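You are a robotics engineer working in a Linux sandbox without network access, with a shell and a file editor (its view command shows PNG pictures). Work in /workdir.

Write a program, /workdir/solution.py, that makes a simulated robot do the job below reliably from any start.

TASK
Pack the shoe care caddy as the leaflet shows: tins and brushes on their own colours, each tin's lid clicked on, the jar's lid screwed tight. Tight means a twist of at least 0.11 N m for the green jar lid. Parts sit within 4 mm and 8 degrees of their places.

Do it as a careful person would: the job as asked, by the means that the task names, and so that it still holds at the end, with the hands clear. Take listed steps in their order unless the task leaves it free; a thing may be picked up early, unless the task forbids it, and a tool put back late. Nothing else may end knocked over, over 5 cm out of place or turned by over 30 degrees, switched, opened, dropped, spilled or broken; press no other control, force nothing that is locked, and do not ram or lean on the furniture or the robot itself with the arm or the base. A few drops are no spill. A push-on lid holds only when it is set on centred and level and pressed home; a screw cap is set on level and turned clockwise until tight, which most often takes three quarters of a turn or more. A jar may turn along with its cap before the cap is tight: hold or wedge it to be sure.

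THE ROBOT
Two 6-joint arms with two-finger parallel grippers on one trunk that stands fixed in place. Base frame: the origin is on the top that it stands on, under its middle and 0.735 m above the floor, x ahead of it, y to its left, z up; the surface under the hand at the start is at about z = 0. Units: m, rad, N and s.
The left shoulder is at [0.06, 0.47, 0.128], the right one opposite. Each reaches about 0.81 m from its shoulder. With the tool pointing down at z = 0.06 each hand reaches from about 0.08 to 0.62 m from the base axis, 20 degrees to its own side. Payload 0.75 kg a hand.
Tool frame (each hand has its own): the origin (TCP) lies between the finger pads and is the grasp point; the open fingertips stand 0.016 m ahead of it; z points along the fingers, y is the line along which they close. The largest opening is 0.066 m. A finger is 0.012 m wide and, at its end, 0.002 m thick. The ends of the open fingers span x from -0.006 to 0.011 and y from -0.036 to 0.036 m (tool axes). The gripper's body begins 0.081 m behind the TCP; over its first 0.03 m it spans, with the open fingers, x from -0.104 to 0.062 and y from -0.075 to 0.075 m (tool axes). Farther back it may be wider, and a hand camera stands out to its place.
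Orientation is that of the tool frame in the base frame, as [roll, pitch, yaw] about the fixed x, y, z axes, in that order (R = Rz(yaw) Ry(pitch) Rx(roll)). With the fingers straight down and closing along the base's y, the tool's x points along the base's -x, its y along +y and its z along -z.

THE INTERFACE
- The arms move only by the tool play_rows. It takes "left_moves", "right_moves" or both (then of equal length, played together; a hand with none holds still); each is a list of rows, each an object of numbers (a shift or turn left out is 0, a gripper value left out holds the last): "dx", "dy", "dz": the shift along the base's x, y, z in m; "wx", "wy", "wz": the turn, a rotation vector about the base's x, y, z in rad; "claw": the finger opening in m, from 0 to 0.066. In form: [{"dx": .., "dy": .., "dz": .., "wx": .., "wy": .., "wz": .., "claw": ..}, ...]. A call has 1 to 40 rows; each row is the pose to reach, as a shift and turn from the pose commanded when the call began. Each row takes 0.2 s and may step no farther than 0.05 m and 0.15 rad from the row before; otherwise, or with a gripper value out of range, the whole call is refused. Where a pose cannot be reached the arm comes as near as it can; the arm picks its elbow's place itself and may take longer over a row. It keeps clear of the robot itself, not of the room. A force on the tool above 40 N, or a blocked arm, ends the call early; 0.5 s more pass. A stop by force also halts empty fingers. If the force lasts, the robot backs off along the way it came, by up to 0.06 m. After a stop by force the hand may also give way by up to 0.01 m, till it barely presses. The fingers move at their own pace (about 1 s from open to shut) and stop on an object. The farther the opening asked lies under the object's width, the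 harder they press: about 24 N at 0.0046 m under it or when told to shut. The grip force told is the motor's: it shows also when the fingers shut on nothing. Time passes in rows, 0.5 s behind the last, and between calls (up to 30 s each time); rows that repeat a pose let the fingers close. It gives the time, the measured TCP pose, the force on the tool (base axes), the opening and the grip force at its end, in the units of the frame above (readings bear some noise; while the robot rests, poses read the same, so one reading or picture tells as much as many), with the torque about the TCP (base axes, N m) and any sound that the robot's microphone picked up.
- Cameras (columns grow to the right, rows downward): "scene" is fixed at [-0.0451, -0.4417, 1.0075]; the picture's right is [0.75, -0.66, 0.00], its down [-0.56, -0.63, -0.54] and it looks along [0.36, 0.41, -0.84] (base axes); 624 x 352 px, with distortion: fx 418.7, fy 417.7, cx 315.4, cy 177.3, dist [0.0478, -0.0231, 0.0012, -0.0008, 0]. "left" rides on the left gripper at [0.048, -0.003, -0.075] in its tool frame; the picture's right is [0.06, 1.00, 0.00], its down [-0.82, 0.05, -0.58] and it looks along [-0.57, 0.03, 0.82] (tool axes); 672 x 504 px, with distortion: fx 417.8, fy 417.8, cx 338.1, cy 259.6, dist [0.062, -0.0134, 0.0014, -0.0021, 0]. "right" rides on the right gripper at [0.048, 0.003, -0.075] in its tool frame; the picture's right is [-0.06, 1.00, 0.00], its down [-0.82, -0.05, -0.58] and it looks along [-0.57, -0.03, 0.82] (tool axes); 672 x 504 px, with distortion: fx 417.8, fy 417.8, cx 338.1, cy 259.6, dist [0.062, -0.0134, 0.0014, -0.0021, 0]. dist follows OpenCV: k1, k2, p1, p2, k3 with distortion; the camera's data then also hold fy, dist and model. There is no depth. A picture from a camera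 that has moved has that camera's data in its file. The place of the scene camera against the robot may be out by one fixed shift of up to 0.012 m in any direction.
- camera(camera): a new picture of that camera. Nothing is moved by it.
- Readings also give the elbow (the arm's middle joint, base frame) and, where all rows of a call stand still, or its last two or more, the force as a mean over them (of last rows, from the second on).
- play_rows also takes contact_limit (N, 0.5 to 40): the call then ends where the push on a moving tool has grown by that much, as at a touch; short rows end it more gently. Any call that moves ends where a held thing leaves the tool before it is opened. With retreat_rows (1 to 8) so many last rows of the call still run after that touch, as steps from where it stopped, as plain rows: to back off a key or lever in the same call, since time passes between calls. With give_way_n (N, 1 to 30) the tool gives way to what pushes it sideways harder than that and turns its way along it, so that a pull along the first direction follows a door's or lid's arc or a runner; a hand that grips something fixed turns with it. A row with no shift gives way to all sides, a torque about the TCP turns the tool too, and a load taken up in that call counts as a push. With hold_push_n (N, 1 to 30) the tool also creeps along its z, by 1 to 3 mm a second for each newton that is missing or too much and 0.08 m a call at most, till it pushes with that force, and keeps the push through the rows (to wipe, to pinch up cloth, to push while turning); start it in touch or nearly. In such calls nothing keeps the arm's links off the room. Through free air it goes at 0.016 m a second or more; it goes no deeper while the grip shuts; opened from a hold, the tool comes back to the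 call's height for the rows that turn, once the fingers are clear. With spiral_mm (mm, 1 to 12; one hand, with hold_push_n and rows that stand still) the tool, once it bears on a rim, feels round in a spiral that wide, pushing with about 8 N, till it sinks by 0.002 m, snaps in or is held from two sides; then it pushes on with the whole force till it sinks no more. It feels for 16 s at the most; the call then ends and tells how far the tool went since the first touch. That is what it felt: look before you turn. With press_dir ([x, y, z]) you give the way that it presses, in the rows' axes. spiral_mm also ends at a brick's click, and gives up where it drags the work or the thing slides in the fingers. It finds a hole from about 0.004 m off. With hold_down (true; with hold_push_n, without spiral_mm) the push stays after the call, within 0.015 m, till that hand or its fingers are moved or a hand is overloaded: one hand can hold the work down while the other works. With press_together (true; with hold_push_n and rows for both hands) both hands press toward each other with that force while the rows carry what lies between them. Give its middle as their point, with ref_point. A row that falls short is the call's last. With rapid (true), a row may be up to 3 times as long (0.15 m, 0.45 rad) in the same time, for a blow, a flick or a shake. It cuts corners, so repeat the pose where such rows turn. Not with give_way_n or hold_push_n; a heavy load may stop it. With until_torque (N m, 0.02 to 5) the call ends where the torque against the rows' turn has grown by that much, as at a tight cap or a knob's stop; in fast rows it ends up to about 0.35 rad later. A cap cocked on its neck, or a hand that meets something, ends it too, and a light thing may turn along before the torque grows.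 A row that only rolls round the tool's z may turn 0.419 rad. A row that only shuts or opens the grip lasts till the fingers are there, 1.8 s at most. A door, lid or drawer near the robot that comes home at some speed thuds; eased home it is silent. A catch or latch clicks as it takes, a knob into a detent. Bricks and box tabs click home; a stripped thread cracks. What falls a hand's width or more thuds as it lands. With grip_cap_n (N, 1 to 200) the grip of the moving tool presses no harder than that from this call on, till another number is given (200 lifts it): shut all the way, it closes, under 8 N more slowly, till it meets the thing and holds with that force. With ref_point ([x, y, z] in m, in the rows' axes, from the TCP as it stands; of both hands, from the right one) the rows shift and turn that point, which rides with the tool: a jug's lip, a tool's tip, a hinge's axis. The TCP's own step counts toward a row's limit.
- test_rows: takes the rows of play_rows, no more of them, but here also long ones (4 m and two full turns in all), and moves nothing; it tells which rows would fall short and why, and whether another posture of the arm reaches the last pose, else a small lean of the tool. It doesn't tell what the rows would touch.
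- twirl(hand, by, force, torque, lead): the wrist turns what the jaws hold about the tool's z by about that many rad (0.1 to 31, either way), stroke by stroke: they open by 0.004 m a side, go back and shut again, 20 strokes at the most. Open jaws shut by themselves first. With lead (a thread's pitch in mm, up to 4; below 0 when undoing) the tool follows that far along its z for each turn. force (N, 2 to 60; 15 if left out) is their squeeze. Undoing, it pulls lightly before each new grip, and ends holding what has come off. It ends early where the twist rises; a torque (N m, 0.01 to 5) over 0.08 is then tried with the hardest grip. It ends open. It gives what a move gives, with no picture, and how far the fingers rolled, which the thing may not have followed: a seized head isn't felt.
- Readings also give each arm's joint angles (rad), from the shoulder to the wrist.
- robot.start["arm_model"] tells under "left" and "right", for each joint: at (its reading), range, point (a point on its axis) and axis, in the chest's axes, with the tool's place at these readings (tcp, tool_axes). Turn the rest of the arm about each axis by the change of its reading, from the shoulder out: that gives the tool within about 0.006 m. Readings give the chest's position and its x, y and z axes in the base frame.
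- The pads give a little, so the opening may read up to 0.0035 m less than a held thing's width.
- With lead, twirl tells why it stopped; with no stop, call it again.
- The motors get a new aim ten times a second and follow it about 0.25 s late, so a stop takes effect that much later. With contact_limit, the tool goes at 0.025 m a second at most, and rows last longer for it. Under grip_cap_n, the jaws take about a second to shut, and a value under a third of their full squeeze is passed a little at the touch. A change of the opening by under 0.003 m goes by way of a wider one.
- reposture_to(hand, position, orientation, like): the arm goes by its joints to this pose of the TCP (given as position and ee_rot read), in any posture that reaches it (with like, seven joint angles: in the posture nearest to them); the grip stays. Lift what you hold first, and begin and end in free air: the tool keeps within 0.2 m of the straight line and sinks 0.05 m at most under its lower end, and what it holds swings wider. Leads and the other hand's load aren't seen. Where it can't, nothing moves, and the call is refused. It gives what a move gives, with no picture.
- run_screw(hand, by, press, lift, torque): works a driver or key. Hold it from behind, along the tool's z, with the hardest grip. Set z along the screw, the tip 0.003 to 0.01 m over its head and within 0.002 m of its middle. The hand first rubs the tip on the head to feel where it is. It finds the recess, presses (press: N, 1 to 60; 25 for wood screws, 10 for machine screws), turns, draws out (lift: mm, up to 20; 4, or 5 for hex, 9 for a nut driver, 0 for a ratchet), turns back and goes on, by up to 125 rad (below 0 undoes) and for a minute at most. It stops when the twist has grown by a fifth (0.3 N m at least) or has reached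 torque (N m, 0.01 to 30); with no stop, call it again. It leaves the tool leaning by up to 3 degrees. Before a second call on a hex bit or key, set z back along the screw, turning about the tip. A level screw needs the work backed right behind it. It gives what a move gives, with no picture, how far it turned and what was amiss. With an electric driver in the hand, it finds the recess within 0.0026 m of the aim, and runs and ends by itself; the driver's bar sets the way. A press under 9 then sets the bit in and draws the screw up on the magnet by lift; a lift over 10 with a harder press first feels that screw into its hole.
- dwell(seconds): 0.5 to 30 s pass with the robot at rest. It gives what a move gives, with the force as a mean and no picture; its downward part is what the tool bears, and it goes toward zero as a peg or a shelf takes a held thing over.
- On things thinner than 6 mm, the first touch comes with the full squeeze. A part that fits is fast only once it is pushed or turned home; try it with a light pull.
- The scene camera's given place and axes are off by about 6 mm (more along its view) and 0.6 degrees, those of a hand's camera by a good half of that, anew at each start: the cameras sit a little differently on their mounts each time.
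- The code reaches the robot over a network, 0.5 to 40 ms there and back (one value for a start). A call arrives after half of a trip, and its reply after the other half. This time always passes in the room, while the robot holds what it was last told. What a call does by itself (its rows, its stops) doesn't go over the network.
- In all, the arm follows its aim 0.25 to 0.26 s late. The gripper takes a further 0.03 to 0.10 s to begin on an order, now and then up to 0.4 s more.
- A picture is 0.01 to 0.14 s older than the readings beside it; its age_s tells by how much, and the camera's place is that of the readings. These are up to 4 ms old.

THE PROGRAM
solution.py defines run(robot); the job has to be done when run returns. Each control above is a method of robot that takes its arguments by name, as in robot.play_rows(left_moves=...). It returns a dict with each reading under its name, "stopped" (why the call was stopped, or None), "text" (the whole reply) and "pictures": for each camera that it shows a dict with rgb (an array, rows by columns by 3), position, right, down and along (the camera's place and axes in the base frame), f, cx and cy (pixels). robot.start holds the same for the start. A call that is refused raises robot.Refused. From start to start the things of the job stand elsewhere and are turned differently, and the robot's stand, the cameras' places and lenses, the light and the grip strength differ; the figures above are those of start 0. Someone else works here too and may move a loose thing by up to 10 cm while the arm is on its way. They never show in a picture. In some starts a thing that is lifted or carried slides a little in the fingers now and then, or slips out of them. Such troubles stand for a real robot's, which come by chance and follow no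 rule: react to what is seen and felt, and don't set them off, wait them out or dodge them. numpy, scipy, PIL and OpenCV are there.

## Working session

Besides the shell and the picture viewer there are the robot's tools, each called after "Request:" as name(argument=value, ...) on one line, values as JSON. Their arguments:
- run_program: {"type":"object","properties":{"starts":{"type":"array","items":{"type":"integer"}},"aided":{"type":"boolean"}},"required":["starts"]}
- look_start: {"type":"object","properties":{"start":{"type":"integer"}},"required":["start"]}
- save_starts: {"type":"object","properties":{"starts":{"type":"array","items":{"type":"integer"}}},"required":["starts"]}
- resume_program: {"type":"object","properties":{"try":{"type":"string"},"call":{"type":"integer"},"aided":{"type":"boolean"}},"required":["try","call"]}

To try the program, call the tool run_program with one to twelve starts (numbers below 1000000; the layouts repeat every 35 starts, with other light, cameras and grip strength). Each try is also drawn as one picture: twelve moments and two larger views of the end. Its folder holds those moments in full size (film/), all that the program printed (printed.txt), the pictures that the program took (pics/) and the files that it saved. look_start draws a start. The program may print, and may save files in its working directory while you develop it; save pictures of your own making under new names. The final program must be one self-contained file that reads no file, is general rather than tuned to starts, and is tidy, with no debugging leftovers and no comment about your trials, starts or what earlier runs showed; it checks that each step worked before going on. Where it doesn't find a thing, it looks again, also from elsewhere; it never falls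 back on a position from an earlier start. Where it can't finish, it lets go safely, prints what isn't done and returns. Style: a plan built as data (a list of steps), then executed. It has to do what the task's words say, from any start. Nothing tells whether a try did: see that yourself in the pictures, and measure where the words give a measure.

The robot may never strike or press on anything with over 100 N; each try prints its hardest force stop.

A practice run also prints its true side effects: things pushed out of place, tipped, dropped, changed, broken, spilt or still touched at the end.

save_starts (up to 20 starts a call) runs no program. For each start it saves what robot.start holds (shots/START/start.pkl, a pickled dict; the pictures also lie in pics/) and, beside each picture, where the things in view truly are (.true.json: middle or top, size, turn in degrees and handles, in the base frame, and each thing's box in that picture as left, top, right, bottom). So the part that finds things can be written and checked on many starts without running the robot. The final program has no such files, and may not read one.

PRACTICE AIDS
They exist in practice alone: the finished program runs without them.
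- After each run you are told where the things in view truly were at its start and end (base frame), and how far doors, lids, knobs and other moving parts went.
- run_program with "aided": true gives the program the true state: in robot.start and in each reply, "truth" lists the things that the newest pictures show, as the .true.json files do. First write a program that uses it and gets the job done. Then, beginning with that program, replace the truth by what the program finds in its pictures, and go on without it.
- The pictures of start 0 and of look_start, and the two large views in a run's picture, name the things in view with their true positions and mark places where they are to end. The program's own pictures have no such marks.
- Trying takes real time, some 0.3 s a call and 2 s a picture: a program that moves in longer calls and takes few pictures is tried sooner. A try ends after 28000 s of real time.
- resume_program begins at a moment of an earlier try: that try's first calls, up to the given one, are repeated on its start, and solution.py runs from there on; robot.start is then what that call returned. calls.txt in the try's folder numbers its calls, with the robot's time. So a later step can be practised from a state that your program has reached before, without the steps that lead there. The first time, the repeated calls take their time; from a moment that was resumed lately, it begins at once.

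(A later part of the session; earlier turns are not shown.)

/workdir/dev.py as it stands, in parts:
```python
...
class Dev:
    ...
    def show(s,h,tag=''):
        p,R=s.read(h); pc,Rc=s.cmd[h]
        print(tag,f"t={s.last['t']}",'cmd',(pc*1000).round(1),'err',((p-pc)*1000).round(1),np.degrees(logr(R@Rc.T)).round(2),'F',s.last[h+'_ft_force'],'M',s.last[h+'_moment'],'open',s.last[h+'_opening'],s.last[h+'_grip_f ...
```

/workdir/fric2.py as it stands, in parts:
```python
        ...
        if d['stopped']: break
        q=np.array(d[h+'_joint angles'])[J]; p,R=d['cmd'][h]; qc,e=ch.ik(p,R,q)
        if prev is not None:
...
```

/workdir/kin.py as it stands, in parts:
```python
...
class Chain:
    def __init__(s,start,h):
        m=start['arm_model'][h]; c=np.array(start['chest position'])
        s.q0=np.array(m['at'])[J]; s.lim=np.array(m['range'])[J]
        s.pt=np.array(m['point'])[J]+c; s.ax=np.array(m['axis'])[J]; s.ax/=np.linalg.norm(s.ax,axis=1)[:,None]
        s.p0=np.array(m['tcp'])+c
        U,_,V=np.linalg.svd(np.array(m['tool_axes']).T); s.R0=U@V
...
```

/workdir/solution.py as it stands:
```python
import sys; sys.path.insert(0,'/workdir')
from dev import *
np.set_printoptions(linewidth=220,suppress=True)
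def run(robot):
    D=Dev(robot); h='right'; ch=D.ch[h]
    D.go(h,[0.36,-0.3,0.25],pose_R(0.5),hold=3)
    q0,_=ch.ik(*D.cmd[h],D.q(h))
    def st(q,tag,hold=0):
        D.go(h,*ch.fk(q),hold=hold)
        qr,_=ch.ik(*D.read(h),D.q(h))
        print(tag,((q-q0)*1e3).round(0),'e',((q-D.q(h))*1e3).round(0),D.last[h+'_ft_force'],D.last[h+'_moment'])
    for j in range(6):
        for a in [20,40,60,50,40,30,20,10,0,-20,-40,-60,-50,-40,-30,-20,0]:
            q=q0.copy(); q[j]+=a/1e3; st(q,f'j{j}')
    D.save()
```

```bash
mkdir -p /workdir/src; cd /workdir; cat > src/a_math.py <<'EOF'
import cv2
import numpy as np
from scipy.spatial.transform import Rotation

MM = 0.001
DEG = np.pi / 180
X, Y, Z = np.eye(3)


# ---------------------------------------------------------------- poses

def spin(vector):
    """Rotation matrices of rotation vectors."""
    vector = np.asarray(vector, float)
    return Rotation.from_rotvec(vector.reshape(-1, 3)).as_matrix().reshape(vector.shape + (3,))


def unspin(matrix):
    """Rotation vectors of rotation matrices."""
    return Rotation.from_matrix(matrix.reshape(-1, 3, 3)).as_rotvec().reshape(matrix.shape[:-1])


def about(axis, angle):
    return spin(np.multiply.outer(angle, axis))


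def pose(place=(0, 0, 0), axes=np.eye(3)):
    place, axes = np.asarray(place, float), np.asarray(axes)
    frame = np.zeros(np.broadcast_shapes(place.shape[:-1], axes.shape[:-2]) + (4, 4))
    frame[..., :3, :3], frame[..., :3, 3], frame[..., 3, 3] = axes, place, 1
    return frame


def at(frame):
    return frame[..., :3, 3]


def axes_of(frame):
    return frame[..., :3, :3]


def inverse(frame):
    back = np.swapaxes(axes_of(frame), -1, -2)
    return pose(-np.einsum('...ij,...j->...i', back, at(frame)), back)


def carry(frame, points):
    """Points given in a frame (or in many), seen from outside it."""
    return points @ np.swapaxes(axes_of(frame), -1, -2) + at(frame)[..., None, :]


def nudge(frame, twist):
    """The frame shifted by twist[:3] and turned about its own origin by twist[3:]."""
    twist = np.asarray(twist, float)
    return pose(at(frame) + twist[..., :3], spin(twist[..., 3:]) @ axes_of(frame))


def twist_between(start, end):
    turn = axes_of(end) @ np.swapaxes(axes_of(start), -1, -2)
    return np.concatenate([at(end) - at(start), unspin(turn)], -1)


def shifted(frame, shift):
    return pose(at(frame) + shift, axes_of(frame))


def size(vector):
    return np.linalg.norm(vector, axis=-1)


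def unit(vector):
    vector = np.asarray(vector, float)
    return vector / (size(vector)[..., None] + 1e-12)


def tool_axes(yaw=0.0, pitch=0.0, roll=0.0):
    """Fingers down, leaning by pitch toward the heading yaw, where the hand camera also looks."""
    return about(Z, yaw) @ about(-Y, pitch) @ about(X, roll) @ np.diag([-1.0, 1.0, -1.0])


def wrap(angle):
    return (angle + np.pi) % (2 * np.pi) - np.pi
EOF
cat > src/b_arm.py <<'EOF'
# ---------------------------------------------------------------- arms

UPPER_ARM = np.array([0.06, 0.0, 0.3])
FOREARM, HAND = 0.3, 0.2
FLANGE = np.array([[0.0, 0.0, 1.0], [0.0, 1.0, 0.0], [-1.0, 0.0, 0.0]])
REAL_JOINTS = [0, 1, 3, 4, 5, 6]
COUNT = 0.00154
WIDE = 0.066


def chain(q):
    """Tool pose, elbow and wrist, all measured from the shoulder."""
    q = np.asarray(q)
    upper = about(Z, q[..., 0]) @ about(Y, q[..., 1])
    fore = upper @ about(Y, q[..., 2] - np.pi / 2)
    hand = fore @ about(X, q[..., 3]) @ about(Y, q[..., 4]) @ about(X, q[..., 5])
    elbow = upper @ UPPER_ARM
    wrist = elbow + FOREARM * fore[..., 0]
    return pose(wrist + HAND * hand[..., 0], hand @ FLANGE), elbow, wrist


def unchain(tool):
    """Elbow-up joint angles for tool poses measured from the shoulder; nan where out of reach."""
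    wrist = at(tool) - HAND * tool[..., :3, 2]
    out, far, upper = np.hypot(wrist[..., 0], wrist[..., 1]), size(wrist), size(UPPER_ARM)
    kink = np.arctan2(UPPER_ARM[0], UPPER_ARM[2])
    cosine = (far ** 2 - upper ** 2 - FOREARM ** 2) / (2 * upper * FOREARM)
    bend = np.arccos(np.clip(cosine, -1, 1))
    waist = np.arctan2(wrist[..., 1], wrist[..., 0])
    lean = np.arctan2(out, wrist[..., 2]) - np.arctan2(FOREARM * np.sin(bend), upper + FOREARM * np.cos(bend))
    fore = about(Z, waist) @ about(Y, lean + bend - np.pi / 2)
    m = np.swapaxes(fore, -1, -2) @ axes_of(tool) @ FLANGE.T
    q = np.stack([waist, lean - kink, bend + kink, np.arctan2(m[..., 1, 0], -m[..., 2, 0]),
                  np.arccos(np.clip(m[..., 0, 0], -1, 1)), np.arctan2(m[..., 0, 1], m[..., 0, 2])], -1)
    return np.where((np.abs(cosine) < 1)[..., None], q, np.nan)


class Arm:
    """One arm. Angles are the read ones, mirrored for the left arm; poses are true ones, in the caddy's frame.

    The motors' friction gives each joint a dead band. Moves lead the aim by that band and
    then take it back, so that the joint lands on its mark and does not creep afterwards.
    """

    def __init__(self, robot, side):
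        model = robot.start['arm_model'][side]
        self.robot, self.side, self.reply = robot, side, robot.start
        self.mirror = np.array([-1, 1, 1, -1, 1, -1]) if side == 'left' else np.ones(6)
        self.limits = np.sort(np.array(model['range'])[REAL_JOINTS] * self.mirror[:, None], 1)
        self.shoulder = np.add(model['point'][1], robot.start['chest position'])
        self.band = np.array([3.5, 17.0, 7.0, 3.0, 3.5, 3.5]) * 1e-3
        self.slack = np.zeros(6)
        self.offsets, self.base = np.zeros(6), self.shoulder.copy()
        self.drift = np.eye(4)

    @property
    def q(self):
        return np.array(self.reply[self.side + '_joint angles'])[REAL_JOINTS] * self.mirror

    @property
    def opening(self):
        return self.reply[self.side + '_opening']

    def tool(self, q=None):
        q = self.q if q is None else q
        return self.drift @ shifted(chain(q + self.offsets)[0], self.base)

    def solve(self, tool):
        return unchain(shifted(inverse(self.drift) @ tool, -self.base)) - self.offsets

    def line(self, start, end, step):
        """Joint angles along the straight way between two tool poses."""
        twist = twist_between(start, end)
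        count = int(max(size(twist[:3]), 0.15 * size(twist[3:])) / step) + 1
        return self.solve(nudge(start, np.outer(np.arange(1, count + 1) / count, twist)))

    def play(self, aims, claw=None, **options):
        """Sends joint aims as rows, in as many calls as it takes; returns why it stopped, if it did."""
        frames = chain(np.vstack([self.q + self.slack, aims]))[0]
        rows = [frames[0]]
        for end in frames[1:]:
            start, twist = rows[-1], twist_between(rows[-1], end)
            count = int(max(size(twist[:3]) / 0.045, size(twist[3:]) / 0.14)) + 1
            rows += [nudge(start, twist * (i + 1) / count) for i in range(count)]
        for first in range(1, len(rows), 40):
            twists = twist_between(rows[first - 1], np.array(rows[first:first + 40]))
            moves = [dict(zip(('dx', 'dy', 'dz', 'wx', 'wy', 'wz'), map(float, twist))) for twist in twists]
            if claw is not None:
                moves = [dict(move, claw=float(claw)) for move in moves]
            self.reply = self.robot.play_rows(**{self.side + '_moves': moves}, **options)
            if self.reply['stopped']:
                return self.reply['stopped']
        return None

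    def follow(self, path, touching=False, rest=2, **options):
        """Runs along joint angles. When touching, what is left short stays on the books as a push."""
        start, path = self.q, np.atleast_2d(path)
        mark, way, aims = start.copy(), np.zeros(6), []
        for q in path:
            moved = np.abs(q - mark) > 0.6 * COUNT
            way, mark = np.where(moved, np.sign(q - mark), way), np.where(moved, q, mark)
            aims.append(q + way * self.band)
        stopped = self.play(aims + [aims[-1]] * rest + [path[-1]], **options)
        left = path[-1] - self.q
        slid = (way != 0) & (np.abs(self.q - start) > COUNT)
        self.slack = np.zeros(6) if stopped else left if touching else np.where(slid, 0, left - way * np.abs(left))
        return stopped

    def settle(self, goal, tries=3):
        """Works off what a move left short."""
        for _ in range(tries):
            if np.abs(goal - self.q).max() < 1.2 * COUNT:
                break
            self.follow(goal)
EOF
cat > devlog.py <<'EOF'
import pickle,cv2,numpy as np
class Logged:
    """dev-only wrapper: records every call and reply"""
    def __init__(s,robot):
        s.r=robot; s.start=robot.start; s.Refused=robot.Refused; s.log=[]; s.last=robot.start; s.notes=[]
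        s.rec('start',{},robot.start)
    def rec(s,name,kw,r):
        d={k:v for k,v in r.items() if k!='pictures'}
        d['pictures']={c:{**{k:v for k,v in p.items() if k!='rgb'},'png':cv2.imencode('.jpg',p['rgb'][...,::-1],[1,97,cv2.IMWRITE_JPEG_SAMPLING_FACTOR,cv2.IMWRITE_JPEG_SAMPLING_FACTOR_444])[1].tobytes() if s.jpg else cv2.imencode('.png',p['rgb'][...,::-1])[1].tobytes()} for c,p in r.get('pictures',{}).items()}
        d['call']=name; d['kw']=kw
        if 'left_position' in r: s.last=r
        else: d['readings']={k:v for k,v in s.last.items() if k not in('pictures','truth','arm_model')}
        s.log.append(d); return r
    jpg=False
    def __getattr__(s,name):
        return lambda **kw: s.rec(name,kw,getattr(s.r,name)(**kw))
    def save(s): pickle.dump(s.log,open('log.pkl','wb'))
EOF
cat > exp1.py <<'EOF'
import sys; sys.path.insert(0,'/workdir')
from devlog import Logged
import pickle
def run(robot):
    robot=Logged(robot); rng=np.random.default_rng(1); out=[]
    A=Arm(robot,'right')
    print(A.tool().round(4), robot.start['right_position'], A.solve(A.tool())-A.q)
    for p in ([0.36,-0.3,0.25],[0.33,-0.02,0.2],[0.25,-0.35,0.2]):
        T=pose(p,tool_axes(rng.uniform(-1,1)))
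        g=A.solve(T); A.follow(np.linspace(A.q,g,12)[1:]); out.append(('long',g-A.q,twist_between(T,A.tool())))
        for k in range(14):
            d=np.r_[rng.normal(size=3)*0.0015,0,0,0] if k%2 else np.array([0,0,0.03*(-1)**(k//2+1),0,0,0])
            T0=A.tool(); T=nudge(T0,d); g=A.solve(T); q0=A.q
            A.follow(A.line(T0,T,0.005)); out.append(('small' if k%2 else 'vert',g-A.q,twist_between(T,A.tool()),g-q0))
            for i in range(2):
                q0=A.q; A.follow(g); out.append((f'fix{i}',g-A.q,twist_between(T,A.tool()),g-q0))
    pickle.dump(out,open('out.pkl','wb')); robot.save()
EOF
cat src/a_math.py src/b_arm.py exp1.py > solution.py
```

```text
(no output)
```

Request:
run_program(starts=[4,5])

```text
start 4: the program ran to its end; ended at 203 s after 129 calls; force stops 0; side effects: none; picture: runs/008_start4/film.png
truly, at the start (base frame, m): red wax tin middle [0.6, 0.362, 0.011], turned -142.0 degrees; blue wax tin middle [0.212, 0.044, 0.019], turned -138.0 degrees; yellow wax tin middle [0.375, 0.438, 0.019], turned 89.0 degrees; black travel brush middle [0.346, -0.21, 0.025], turned 35.0 degrees; beige travel brush middle [0.22, -0.314, 0.025], turned -108.0 degrees; dauber brush middle [0.554, -0.224, 0.052], turned 52.0 degrees; dauber brush middle [0.353, -0.415, 0.052], turned -58.0 degrees; pocket horn middle [0.449, -0.299, 0.072], turned -90.0 degrees; suede eraser middle [0.421, -0.384, 0.037], turned 18.0 degrees; proofing stick middle [0.344, -0.308, 0.047], turned 61.0 degrees; red wax lid middle [0.279, 0.383, 0.013], turned 144.0 degrees; blue wax lid middle [0.264, 0.546, 0.005], turned 60.0 degrees; yellow wax lid middle [0.449, 0.334, 0.013], turned 172.0 degrees; green jar lid middle [0.374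, 0.348, 0.015], turned 10.0 degrees; shoe care caddy middle [0.358, 0.042, 0.031], turned -90.0 degrees; blue work board middle [0.367, 0.042, 0.004], turned -90.0 degrees
truly, at the end (base frame, m): red wax tin middle [0.6, 0.362, 0.011], turned -142.0 degrees; blue wax tin middle [0.212, 0.044, 0.019], turned -138.0 degrees; yellow wax tin middle [0.375, 0.438, 0.019], turned 89.0 degrees; black travel brush middle [0.346, -0.21, 0.025], turned 35.0 degrees; beige travel brush middle [0.22, -0.314, 0.025], turned -108.0 degrees; dauber brush middle [0.554, -0.224, 0.052], turned 52.0 degrees; dauber brush middle [0.353, -0.415, 0.052], turned -58.0 degrees; pocket horn middle [0.449, -0.299, 0.072], turned -90.0 degrees; suede eraser middle [0.421, -0.384, 0.037], turned 18.0 degrees; proofing stick middle [0.344, -0.308, 0.047], turned 61.0 degrees; red wax lid middle [0.279, 0.383, 0.013], turned 144.0 degrees; blue wax lid middle [0.264, 0.546, 0.005], turned 60.0 degrees; yellow wax lid middle [0.449, 0.334, 0.013], turned 172.0 degrees; green jar lid middle [0.374, 0.348, 0.015], turned 10.0 degrees; drying block middle [0.452, -0.243, 0.023], turned -90.0 degrees; shoe care caddy middle [0.358, 0.042, 0.031], turned -90.0 degrees
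[[-1.     -0.002  -0.0031  0.3521]
 [-0.002   1.     -0.0045 -0.0465]
 [ 0.0031 -0.0044 -1.      0.2297]
 [ 0.      0.      0.      1.    ]] [0.352, -0.0466, 0.2302] [-1.11022302e-16  3.33066907e-16 -5.55111512e-16  4.53882170e-17
  2.22044605e-16 -1.11022302e-16]

start 5: the program ran to its end; ended at 203 s after 129 calls; force stops 0; side effects: none; picture: runs/008_start5/film.png
truly, at the start (base frame, m): red wax tin middle [0.558, 0.442, 0.011], turned 24.0 degrees; blue wax tin middle [0.202, -0.004, 0.018], turned -56.0 degrees; yellow wax tin middle [0.605, 0.288, 0.011], turned -65.0 degrees; shoe cream jar middle [0.362, 0.341, 0.033], turned 43.0 degrees; black travel brush middle [0.233, -0.245, 0.025], turned 12.0 degrees; beige travel brush middle [0.358, -0.33, 0.025], turned -69.0 degrees; dauber brush middle [0.156, -0.324, 0.014], turned 82.0 degrees; dauber brush middle [0.424, -0.421, 0.06], turned -6.0 degrees; pocket horn middle [0.449, -0.349, 0.072], turned -90.0 degrees; suede eraser middle [0.238, -0.47, 0.029], turned 163.0 degrees; proofing stick middle [0.514, -0.361, 0.047], turned 120.0 degrees; red wax lid middle [0.214, 0.382, 0.013], turned 33.0 degrees; blue wax lid middle [0.206, 0.265, 0.013], turned 38.0 degrees; yellow wax lid middle [0.327, 0.481, 0.005], turned -99.0 degrees; green jar lid middle [0.446, 0.332, 0.015], turned -109.0 degrees; shoe care caddy middle [0.358, -0.008, 0.031], turned -90.0 degrees
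truly, at the end (base frame, m): red wax tin middle [0.558, 0.442, 0.011], turned 24.0 degrees; blue wax tin middle [0.202, -0.004, 0.018], turned -56.0 degrees; yellow wax tin middle [0.605, 0.288, 0.011], turned -65.0 degrees; shoe cream jar middle [0.362, 0.341, 0.033], turned 43.0 degrees; black travel brush middle [0.233, -0.245, 0.025], turned 12.0 degrees; beige travel brush middle [0.358, -0.33, 0.025], turned -69.0 degrees; dauber brush middle [0.156, -0.324, 0.014], turned 82.0 degrees; dauber brush middle [0.424, -0.421, 0.06], turned -6.0 degrees; pocket horn middle [0.449, -0.349, 0.072], turned -90.0 degrees; suede eraser middle [0.238, -0.47, 0.029], turned 163.0 degrees; proofing stick middle [0.514, -0.361, 0.047], turned 120.0 degrees; red wax lid middle [0.214, 0.382, 0.013], turned 33.0 degrees; blue wax lid middle [0.206, 0.265, 0.013], turned 38.0 degrees; yellow wax lid middle [0.327, 0.481, 0.005], turned -99.0 degrees; green jar lid middle [0.446, 0.332, 0.015], turned -109.0 degrees; drying block middle [0.452, -0.293, 0.023], turned -90.0 degrees
[[-1.000e+00 -6.000e-04 -6.400e-03  3.450e-01]
 [-6.000e-04  9.999e-01 -1.190e-02 -8.450e-02]
 [ 6.400e-03 -1.190e-02 -9.999e-01  2.271e-01]
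 [ 0.000e+00  0.000e+00  0.000e+00  1.000e+00]] [0.3447, -0.085, 0.2278] [ 0.00000000e+00 -4.99600361e-16  9.99200722e-16  1.43114687e-17
 -6.66133815e-16 -1.11022302e-16]
```

```bash
cd /workdir; cat > an1.py <<'EOF'
import pickle,numpy as np,glob,sys
np.set_printoptions(linewidth=200,suppress=True)
for d in sorted(glob.glob(f'runs/{sys.argv[1]}_*')):
    o=pickle.load(open(d+'/out.pkl','rb'))
    for k in ('long','vert','small','fix0','fix1'):
        E=np.array([x[1] for x in o if x[0]==k])*1e3; T=np.array([x[2] for x in o if x[0]==k])*1e3
        print(k,np.sqrt((E**2).mean(0)).round(1),np.sqrt((T**2).mean(0)).round(1))
    for x in o[1:19]: print(x[0].ljust(6),(x[3]*1e3).round(0),(x[1]*1e3).round(1))
EOF
python3 an1.py 008
```

```text
long [19.  13.8 27.7 16.1 26.  16. ] [ 0.8  1.6 11.3 19.9  9.5  2.8]
vert [1.9 5.8 7.5 2.9 3.9 3.7] [1.1 0.9 3.2 7.3 5.5 3.1]
small [2.5 4.2 3.6 1.8 3.5 2.7] [0.8 0.7 1.5 3.6 5.6 1.5]
fix0 [2.3 4.9 5.  2.8 3.7 3.7] [0.9 0.7 1.9 4.2 5.4 2.7]
fix1 [2.4 4.9 4.1 2.5 3.4 3.3] [0.7 0.6 1.9 4.  4.6 3. ]
vert   [   0.   -2.  103.   -0. -100.   -1.] [  0.   11.8  -3.3 -11.   -0.4   0.8]
fix0   [  0.  12.  -3. -11.  -0.   1.] [  0.   -2.2  -3.3 -11.   -0.4   0.8]
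fix1   [  0.  -2.  -3. -11.  -0.   1.] [ 0.  -2.2  4.7  2.  -0.4  0.8]
small  [-0.  5.  1.  0. -6. -1.] [-0.5  1.5 -1.7 -2.  -0.8 -0.5]
fix0   [-0.  2. -2. -2. -1. -1.] [-0.5  1.5 -1.7 -2.   1.2 -0.5]
fix1   [-0.  2. -2. -2.  1. -1.] [-0.5 -2.5  0.3  1.   1.2 -0.5]
vert   [   0.    2. -102.    0.  100.    1.] [ 2.  -1.3  6.  -1.  -2.7  0.9]
fix0   [ 2. -1.  6. -1. -3.  1.] [ 0.  -1.3  4.   0.  -1.7  1.9]
fix1   [ 0. -1.  4.  0. -2.  2.] [ 0.   0.7 -3.  -1.   2.3  1.9]
small  [-0.  5. -3. -0. -2. -0.] [ 1.8 -4.1  4.  -2.   1.1 -0.2]
fix0   [ 2. -4.  4. -2.  1. -0.] [-4.2  0.9 -3.  -2.  -3.9 -3.2]
fix1   [-4.  1. -3. -2. -4. -3.] [ 2.8  0.9  2.  -0.   1.1  3.8]
vert   [   0.   -2.  102.   -0. -100.   -1.] [ 0.   5.4 -6.1  1.  -0.3 -3. ]
fix0   [ 0.  5. -6.  1. -0. -3.] [ 0.   0.4 -2.1 -6.   1.7 -3. ]
fix1   [ 0.  0. -2. -6.  2. -3.] [2.  0.4 0.9 5.  1.7 2. ]
small  [ 0.  3. -5. -0.  2.  0.] [ 2.2 -1.7 -0.4 -2.   0.   0.2]
fix0   [ 2. -2. -0. -2.  0.  0.] [ 2.2 -1.7 -0.4  2.   0.   0.2]
fix1   [ 2. -2. -0.  2.  0.  0.] [ 0.2 -1.7 -0.4 -4.   0.   2.2]
long [11.4  8.3 23.3 13.1 19.4  8.2] [ 1.4  1.1  8.9 16.3  6.3  4.1]
vert [2.5 5.1 9.8 1.9 5.3 3.8] [1.  0.9 3.2 6.4 6.  3.3]
small [1.8 6.9 4.7 1.1 3.6 2.8] [0.8 0.8 2.6 4.  4.6 2. ]
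fix0 [2.6 6.2 5.9 1.8 5.3 2.9] [0.7 0.7 2.  4.4 5.8 2.3]
fix1 [2.1 5.5 4.  1.8 4.3 3. ] [0.8 0.9 1.8 5.4 5.3 2.5]
vert   [  -0.   -2.  103.   -0. -100.   -1.] [-0.   4.9  4.5  2.  -2.4 -2.9]
fix0   [-0.  5.  5.  2. -2. -3.] [-0.  -6.1 -2.5 -0.   2.6  2.1]
fix1   [-0. -6. -2. -0.  3.  2.] [-0.  -4.1  8.5 -1.  -6.4 -0.9]
small  [-0.  5.  1. -0. -6. -1.] [ 1.5  4.5 -7.7 -0.   3.2 -0.5]
fix0   [ 2.  5. -8. -0.  3. -1.] [-1.5 -2.5  4.3 -0.   0.2 -4.5]
fix1   [-1. -2.  4. -0.  0. -5.] [ 1.5  6.5 -3.7  1.   1.2 -0.5]
vert   [   0.    2. -103.    0.  100.    1.] [ 2.  -3.7  0.3  0.  -0.6 -1.1]
fix0   [ 2. -4.  0.  0. -1. -1.] [ 2.  -1.7  1.3 -1.  -0.6  2.9]
fix1   [ 2. -2.  1. -1. -1.  3.] [-3.   3.3  0.3  0.   1.4 -3.1]
small  [-0.  5. -3. -0. -2. -0.] [ 0.8 -2.2  2.1  2.   1.   1.8]
fix0   [ 1. -2.  2.  2.  1.  2.] [ 2.8 -2.2  2.1 -3.  -4.  -1.2]
fix1   [ 3. -2.  2. -3. -4. -1.] [ 2.8 -2.2  2.1  2.   3.   3.8]
vert   [   0.   -2.  103.   -0. -100.   -1.] [-2.   6.6 -4.1  2.   0.6 -2.7]
fix0   [-2.  7. -4.  2.  1. -3.] [-2.  -2.4 -2.1  2.  -0.4 -2.7]
fix1   [-2. -2. -2.  2. -0. -3.] [ 0.   4.6 -0.1 -3.   2.6 -2.7]
small  [ 0.  3. -5. -0.  2.  0.] [ 2.2 -1.6 -3.3  1.   2.   0.2]
fix0   [ 2. -2. -3.  1.  2.  0.] [ 2.2 -1.6  4.7 -0.  -0.   4.2]
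fix1   [ 2. -2.  5. -0. -0.  4.] [ 0.2  0.4 -2.3  1.  -1.   0.2]
```

```bash
cd /workdir && ls -la . src && cat src/a_math.py src/b_arm.py exp1.py
```

```text
.:
total 275656
drwxr-xr-x  9 agent agent      4096 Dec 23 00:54 .
drwxr-xr-x 22 root  root       4096 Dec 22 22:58 ..
drwxr-xr-x  2 agent agent      4096 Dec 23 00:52 __pycache__
-rw-r--r--  1 agent agent       497 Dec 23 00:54 an1.py
-rw-r--r--  1 agent agent      1516 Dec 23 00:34 bundle.py
-rw-r--r--  1 agent agent 149247397 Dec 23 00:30 cal1.pkl
-rw-r--r--  1 agent agent     17033 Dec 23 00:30 cal1.txt
-rw-r--r--  1 agent agent 132482327 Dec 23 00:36 cal2.pkl
-rw-r--r--  1 agent agent    279731 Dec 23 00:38 cal3.pkl
-rw-r--r--  1 agent agent      1134 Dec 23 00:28 cam.py
-rw-r--r--  1 agent agent      1199 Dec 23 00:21 camerr.py
-rw-r--r--  1 agent agent      2063 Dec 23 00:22 dev.py
-rw-r--r--  1 agent agent      1046 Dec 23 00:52 devlog.py
-rw-r--r--  1 agent agent       846 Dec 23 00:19 dump.py
-rw-r--r--  1 agent agent      4696 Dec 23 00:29 edges.py
-rw-r--r--  1 agent agent      1849 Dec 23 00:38 errm.py
-rw-r--r--  1 agent agent      2391 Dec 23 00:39 errm2.py
-rw-r--r--  1 agent agent      1407 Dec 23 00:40 errm3.py
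-rw-r--r--  1 agent agent       995 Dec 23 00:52 exp1.py
-rw-r--r--  1 agent agent      2244 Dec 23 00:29 fitcal.py
-rw-r--r--  1 agent agent      1211 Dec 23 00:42 fric.py
-rw-r--r--  1 agent agent      1627 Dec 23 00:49 fric2.py
-rw-r--r--  1 agent agent      1463 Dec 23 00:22 kin.py
drwxr-xr-x  2 agent agent      4096 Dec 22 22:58 pics
drwxr-xr-x 12 agent agent      4096 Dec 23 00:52 runs
drwxr-xr-x 42 agent agent      4096 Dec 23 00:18 shots
-rw-r--r--  1 agent agent      8784 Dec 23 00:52 solution.py
drwxr-xr-x  2 agent agent      4096 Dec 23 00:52 src
drwxr-xr-x  3 agent agent      4096 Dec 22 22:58 start0
-rw-r--r--  1 agent agent      1157 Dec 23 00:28 t1.py
-rw-r--r--  1 agent agent       775 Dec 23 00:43 t2.py
-rw-r--r--  1 agent agent       789 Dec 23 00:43 t3.py
-rw-r--r--  1 agent agent      1663 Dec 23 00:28 tools.py
-rw-r--r--  1 agent agent     97023 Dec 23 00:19 truth_all.json
drwxr-xr-x  2 agent agent      4096 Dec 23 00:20 v

src:
total 20
drwxr-xr-x 2 agent agent 4096 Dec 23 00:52 .
drwxr-xr-x 9 agent agent 4096 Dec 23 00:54 ..
-rw-r--r-- 1 agent agent 2305 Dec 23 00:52 a_math.py
-rw-r--r-- 1 agent agent 5484 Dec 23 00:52 b_arm.py
import cv2
import numpy as np
from scipy.spatial.transform import Rotation

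MM = 0.001
DEG = np.pi / 180
X, Y, Z = np.eye(3)


# ---------------------------------------------------------------- poses

def spin(vector):
    """Rotation matrices of rotation vectors."""
    vector = np.asarray(vector, float)
    return Rotation.from_rotvec(vector.reshape(-1, 3)).as_matrix().reshape(vector.shape + (3,))


def unspin(matrix):
    """Rotation vectors of rotation matrices."""
    return Rotation.from_matrix(matrix.reshape(-1, 3, 3)).as_rotvec().reshape(matrix.shape[:-1])


def about(axis, angle):
    return spin(np.multiply.outer(angle, axis))


def pose(place=(0, 0, 0), axes=np.eye(3)):
    place, axes = np.asarray(place, float), np.asarray(axes)
    frame = np.zeros(np.broadcast_shapes(place.shape[:-1], axes.shape[:-2]) + (4, 4))
    frame[..., :3, :3], frame[..., :3, 3], frame[..., 3, 3] = axes, place, 1
    return frame


def at(frame):
    return frame[..., :3, 3]


def axes_of(frame):
    return frame[..., :3, :3]


def inverse(frame):
    back = np.swapaxes(axes_of(frame), -1, -2)
    return pose(-np.einsum('...ij,...j->...i', back, at(frame)), back)


def carry(frame, points):
    """Points given in a frame (or in many), seen from outside it."""
    return points @ np.swapaxes(axes_of(frame), -1, -2) + at(frame)[..., None, :]


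def nudge(frame, twist):
    """The frame shifted by twist[:3] and turned about its own origin by twist[3:]."""
    twist = np.asarray(twist, float)
    return pose(at(frame) + twist[..., :3], spin(twist[..., 3:]) @ axes_of(frame))


def twist_between(start, end):
    turn = axes_of(end) @ np.swapaxes(axes_of(start), -1, -2)
    return np.concatenate([at(end) - at(start), unspin(turn)], -1)


def shifted(frame, shift):
    return pose(at(frame) + shift, axes_of(frame))


def size(vector):
    return np.linalg.norm(vector, axis=-1)


def unit(vector):
    vector = np.asarray(vector, float)
    return vector / (size(vector)[..., None] + 1e-12)


def tool_axes(yaw=0.0, pitch=0.0, roll=0.0):
    """Fingers down, leaning by pitch toward the heading yaw, where the hand camera also looks."""
    return about(Z, yaw) @ about(-Y, pitch) @ about(X, roll) @ np.diag([-1.0, 1.0, -1.0])


def wrap(angle):
    return (angle + np.pi) % (2 * np.pi) - np.pi
# ---------------------------------------------------------------- arms

UPPER_ARM = np.array([0.06, 0.0, 0.3])
FOREARM, HAND = 0.3, 0.2
FLANGE = np.array([[0.0, 0.0, 1.0], [0.0, 1.0, 0.0], [-1.0, 0.0, 0.0]])
REAL_JOINTS = [0, 1, 3, 4, 5, 6]
COUNT = 0.00154
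WIDE = 0.066


def chain(q):
    """Tool pose, elbow and wrist, all measured from the shoulder."""
    q = np.asarray(q)
    upper = about(Z, q[..., 0]) @ about(Y, q[..., 1])
    fore = upper @ about(Y, q[..., 2] - np.pi / 2)
    hand = fore @ about(X, q[..., 3]) @ about(Y, q[..., 4]) @ about(X, q[..., 5])
    elbow = upper @ UPPER_ARM
    wrist = elbow + FOREARM * fore[..., 0]
    return pose(wrist + HAND * hand[..., 0], hand @ FLANGE), elbow, wrist


def unchain(tool):
    """Elbow-up joint angles for tool poses measured from the shoulder; nan where out of reach."""
    wrist = at(tool) - HAND * tool[..., :3, 2]
    out, far, upper = np.hypot(wrist[..., 0], wrist[..., 1]), size(wrist), size(UPPER_ARM)
    kink = np.arctan2(UPPER_ARM[0], UPPER_ARM[2])
    cosine = (far ** 2 - upper ** 2 - FOREARM ** 2) / (2 * upper * FOREARM)
    bend = np.arccos(np.clip(cosine, -1, 1))
    waist = np.arctan2(wrist[..., 1], wrist[..., 0])
    lean = np.arctan2(out, wrist[..., 2]) - np.arctan2(FOREARM * np.sin(bend), upper + FOREARM * np.cos(bend))
    fore = about(Z, waist) @ about(Y, lean + bend - np.pi / 2)
    m = np.swapaxes(fore, -1, -2) @ axes_of(tool) @ FLANGE.T
    q = np.stack([waist, lean - kink, bend + kink, np.arctan2(m[..., 1, 0], -m[..., 2, 0]),
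                  np.arccos(np.clip(m[..., 0, 0], -1, 1)), np.arctan2(m[..., 0, 1], m[..., 0, 2])], -1)
    return np.where((np.abs(cosine) < 1)[..., None], q, np.nan)


class Arm:
    """One arm. Angles are the read ones, mirrored for the left arm; poses are true ones, in the caddy's frame.

    The motors' friction gives each joint a dead band. Moves lead the aim by that band and
    then take it back, so that the joint lands on its mark and does not creep afterwards.
    """

    def __init__(self, robot, side):
        model = robot.start['arm_model'][side]
        self.robot, self.side, self.reply = robot, side, robot.start
        self.mirror = np.array([-1, 1, 1, -1, 1, -1]) if side == 'left' else np.ones(6)
        self.limits = np.sort(np.array(model['range'])[REAL_JOINTS] * self.mirror[:, None], 1)
        self.shoulder = np.add(model['point'][1], robot.start['chest position'])
        self.band = np.array([3.5, 17.0, 7.0, 3.0, 3.5, 3.5]) * 1e-3
        self.slack = np.zeros(6)
        self.offsets, self.base = np.zeros(6), self.shoulder.copy()
        self.drift = np.eye(4)

    @property
    def q(self):
        return np.array(self.reply[self.side + '_joint angles'])[REAL_JOINTS] * self.mirror

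    @property
    def opening(self):
        return self.reply[self.side + '_opening']

    def tool(self, q=None):
        q = self.q if q is None else q
        return self.drift @ shifted(chain(q + self.offsets)[0], self.base)

    def solve(self, tool):
        return unchain(shifted(inverse(self.drift) @ tool, -self.base)) - self.offsets

    def line(self, start, end, step):
        """Joint angles along the straight way between two tool poses."""
        twist = twist_between(start, end)
        count = int(max(size(twist[:3]), 0.15 * size(twist[3:])) / step) + 1
        return self.solve(nudge(start, np.outer(np.arange(1, count + 1) / count, twist)))

    def play(self, aims, claw=None, **options):
        """Sends joint aims as rows, in as many calls as it takes; returns why it stopped, if it did."""
        frames = chain(np.vstack([self.q + self.slack, aims]))[0]
        rows = [frames[0]]
        for end in frames[1:]:
            start, twist = rows[-1], twist_between(rows[-1], end)
            count = int(max(size(twist[:3]) / 0.045, size(twist[3:]) / 0.14)) + 1
            rows += [nudge(start, twist * (i + 1) / count) for i in range(count)]
        for first in range(1, len(rows), 40):
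            twists = twist_between(rows[first - 1], np.array(rows[first:first + 40]))
            moves = [dict(zip(('dx', 'dy', 'dz', 'wx', 'wy', 'wz'), map(float, twist))) for twist in twists]
            if claw is not None:
                moves = [dict(move, claw=float(claw)) for move in moves]
            self.reply = self.robot.play_rows(**{self.side + '_moves': moves}, **options)
            if self.reply['stopped']:
                return self.reply['stopped']
        return None

    def follow(self, path, touching=False, rest=2, **options):
        """Runs along joint angles. When touching, what is left short stays on the books as a push."""
        start, path = self.q, np.atleast_2d(path)
        mark, way, aims = start.copy(), np.zeros(6), []
        for q in path:
            moved = np.abs(q - mark) > 0.6 * COUNT
            way, mark = np.where(moved, np.sign(q - mark), way), np.where(moved, q, mark)
            aims.append(q + way * self.band)
        stopped = self.play(aims + [aims[-1]] * rest + [path[-1]], **options)
        left = path[-1] - self.q
        slid = (way != 0) & (np.abs(self.q - start) > COUNT)
        self.slack = np.zeros(6) if stopped else left if touching else np.where(slid, 0, left - way * np.abs(left))
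        return stopped

    def settle(self, goal, tries=3):
        """Works off what a move left short."""
        for _ in range(tries):
            if np.abs(goal - self.q).max() < 1.2 * COUNT:
                break
            self.follow(goal)
import sys; sys.path.insert(0,'/workdir')
from devlog import Logged
import pickle
def run(robot):
    robot=Logged(robot); rng=np.random.default_rng(1); out=[]
    A=Arm(robot,'right')
    print(A.tool().round(4), robot.start['right_position'], A.solve(A.tool())-A.q)
    for p in ([0.36,-0.3,0.25],[0.33,-0.02,0.2],[0.25,-0.35,0.2]):
        T=pose(p,tool_axes(rng.uniform(-1,1)))
        g=A.solve(T); A.follow(np.linspace(A.q,g,12)[1:]); out.append(('long',g-A.q,twist_between(T,A.tool())))
        for k in range(14):
            d=np.r_[rng.normal(size=3)*0.0015,0,0,0] if k%2 else np.array([0,0,0.03*(-1)**(k//2+1),0,0,0])
            T0=A.tool(); T=nudge(T0,d); g=A.solve(T); q0=A.q
            A.follow(A.line(T0,T,0.005)); out.append(('small' if k%2 else 'vert',g-A.q,twist_between(T,A.tool()),g-q0))
            for i in range(2):
                q0=A.q; A.follow(g); out.append((f'fix{i}',g-A.q,twist_between(T,A.tool()),g-q0))
    pickle.dump(out,open('out.pkl','wb')); robot.save()
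```

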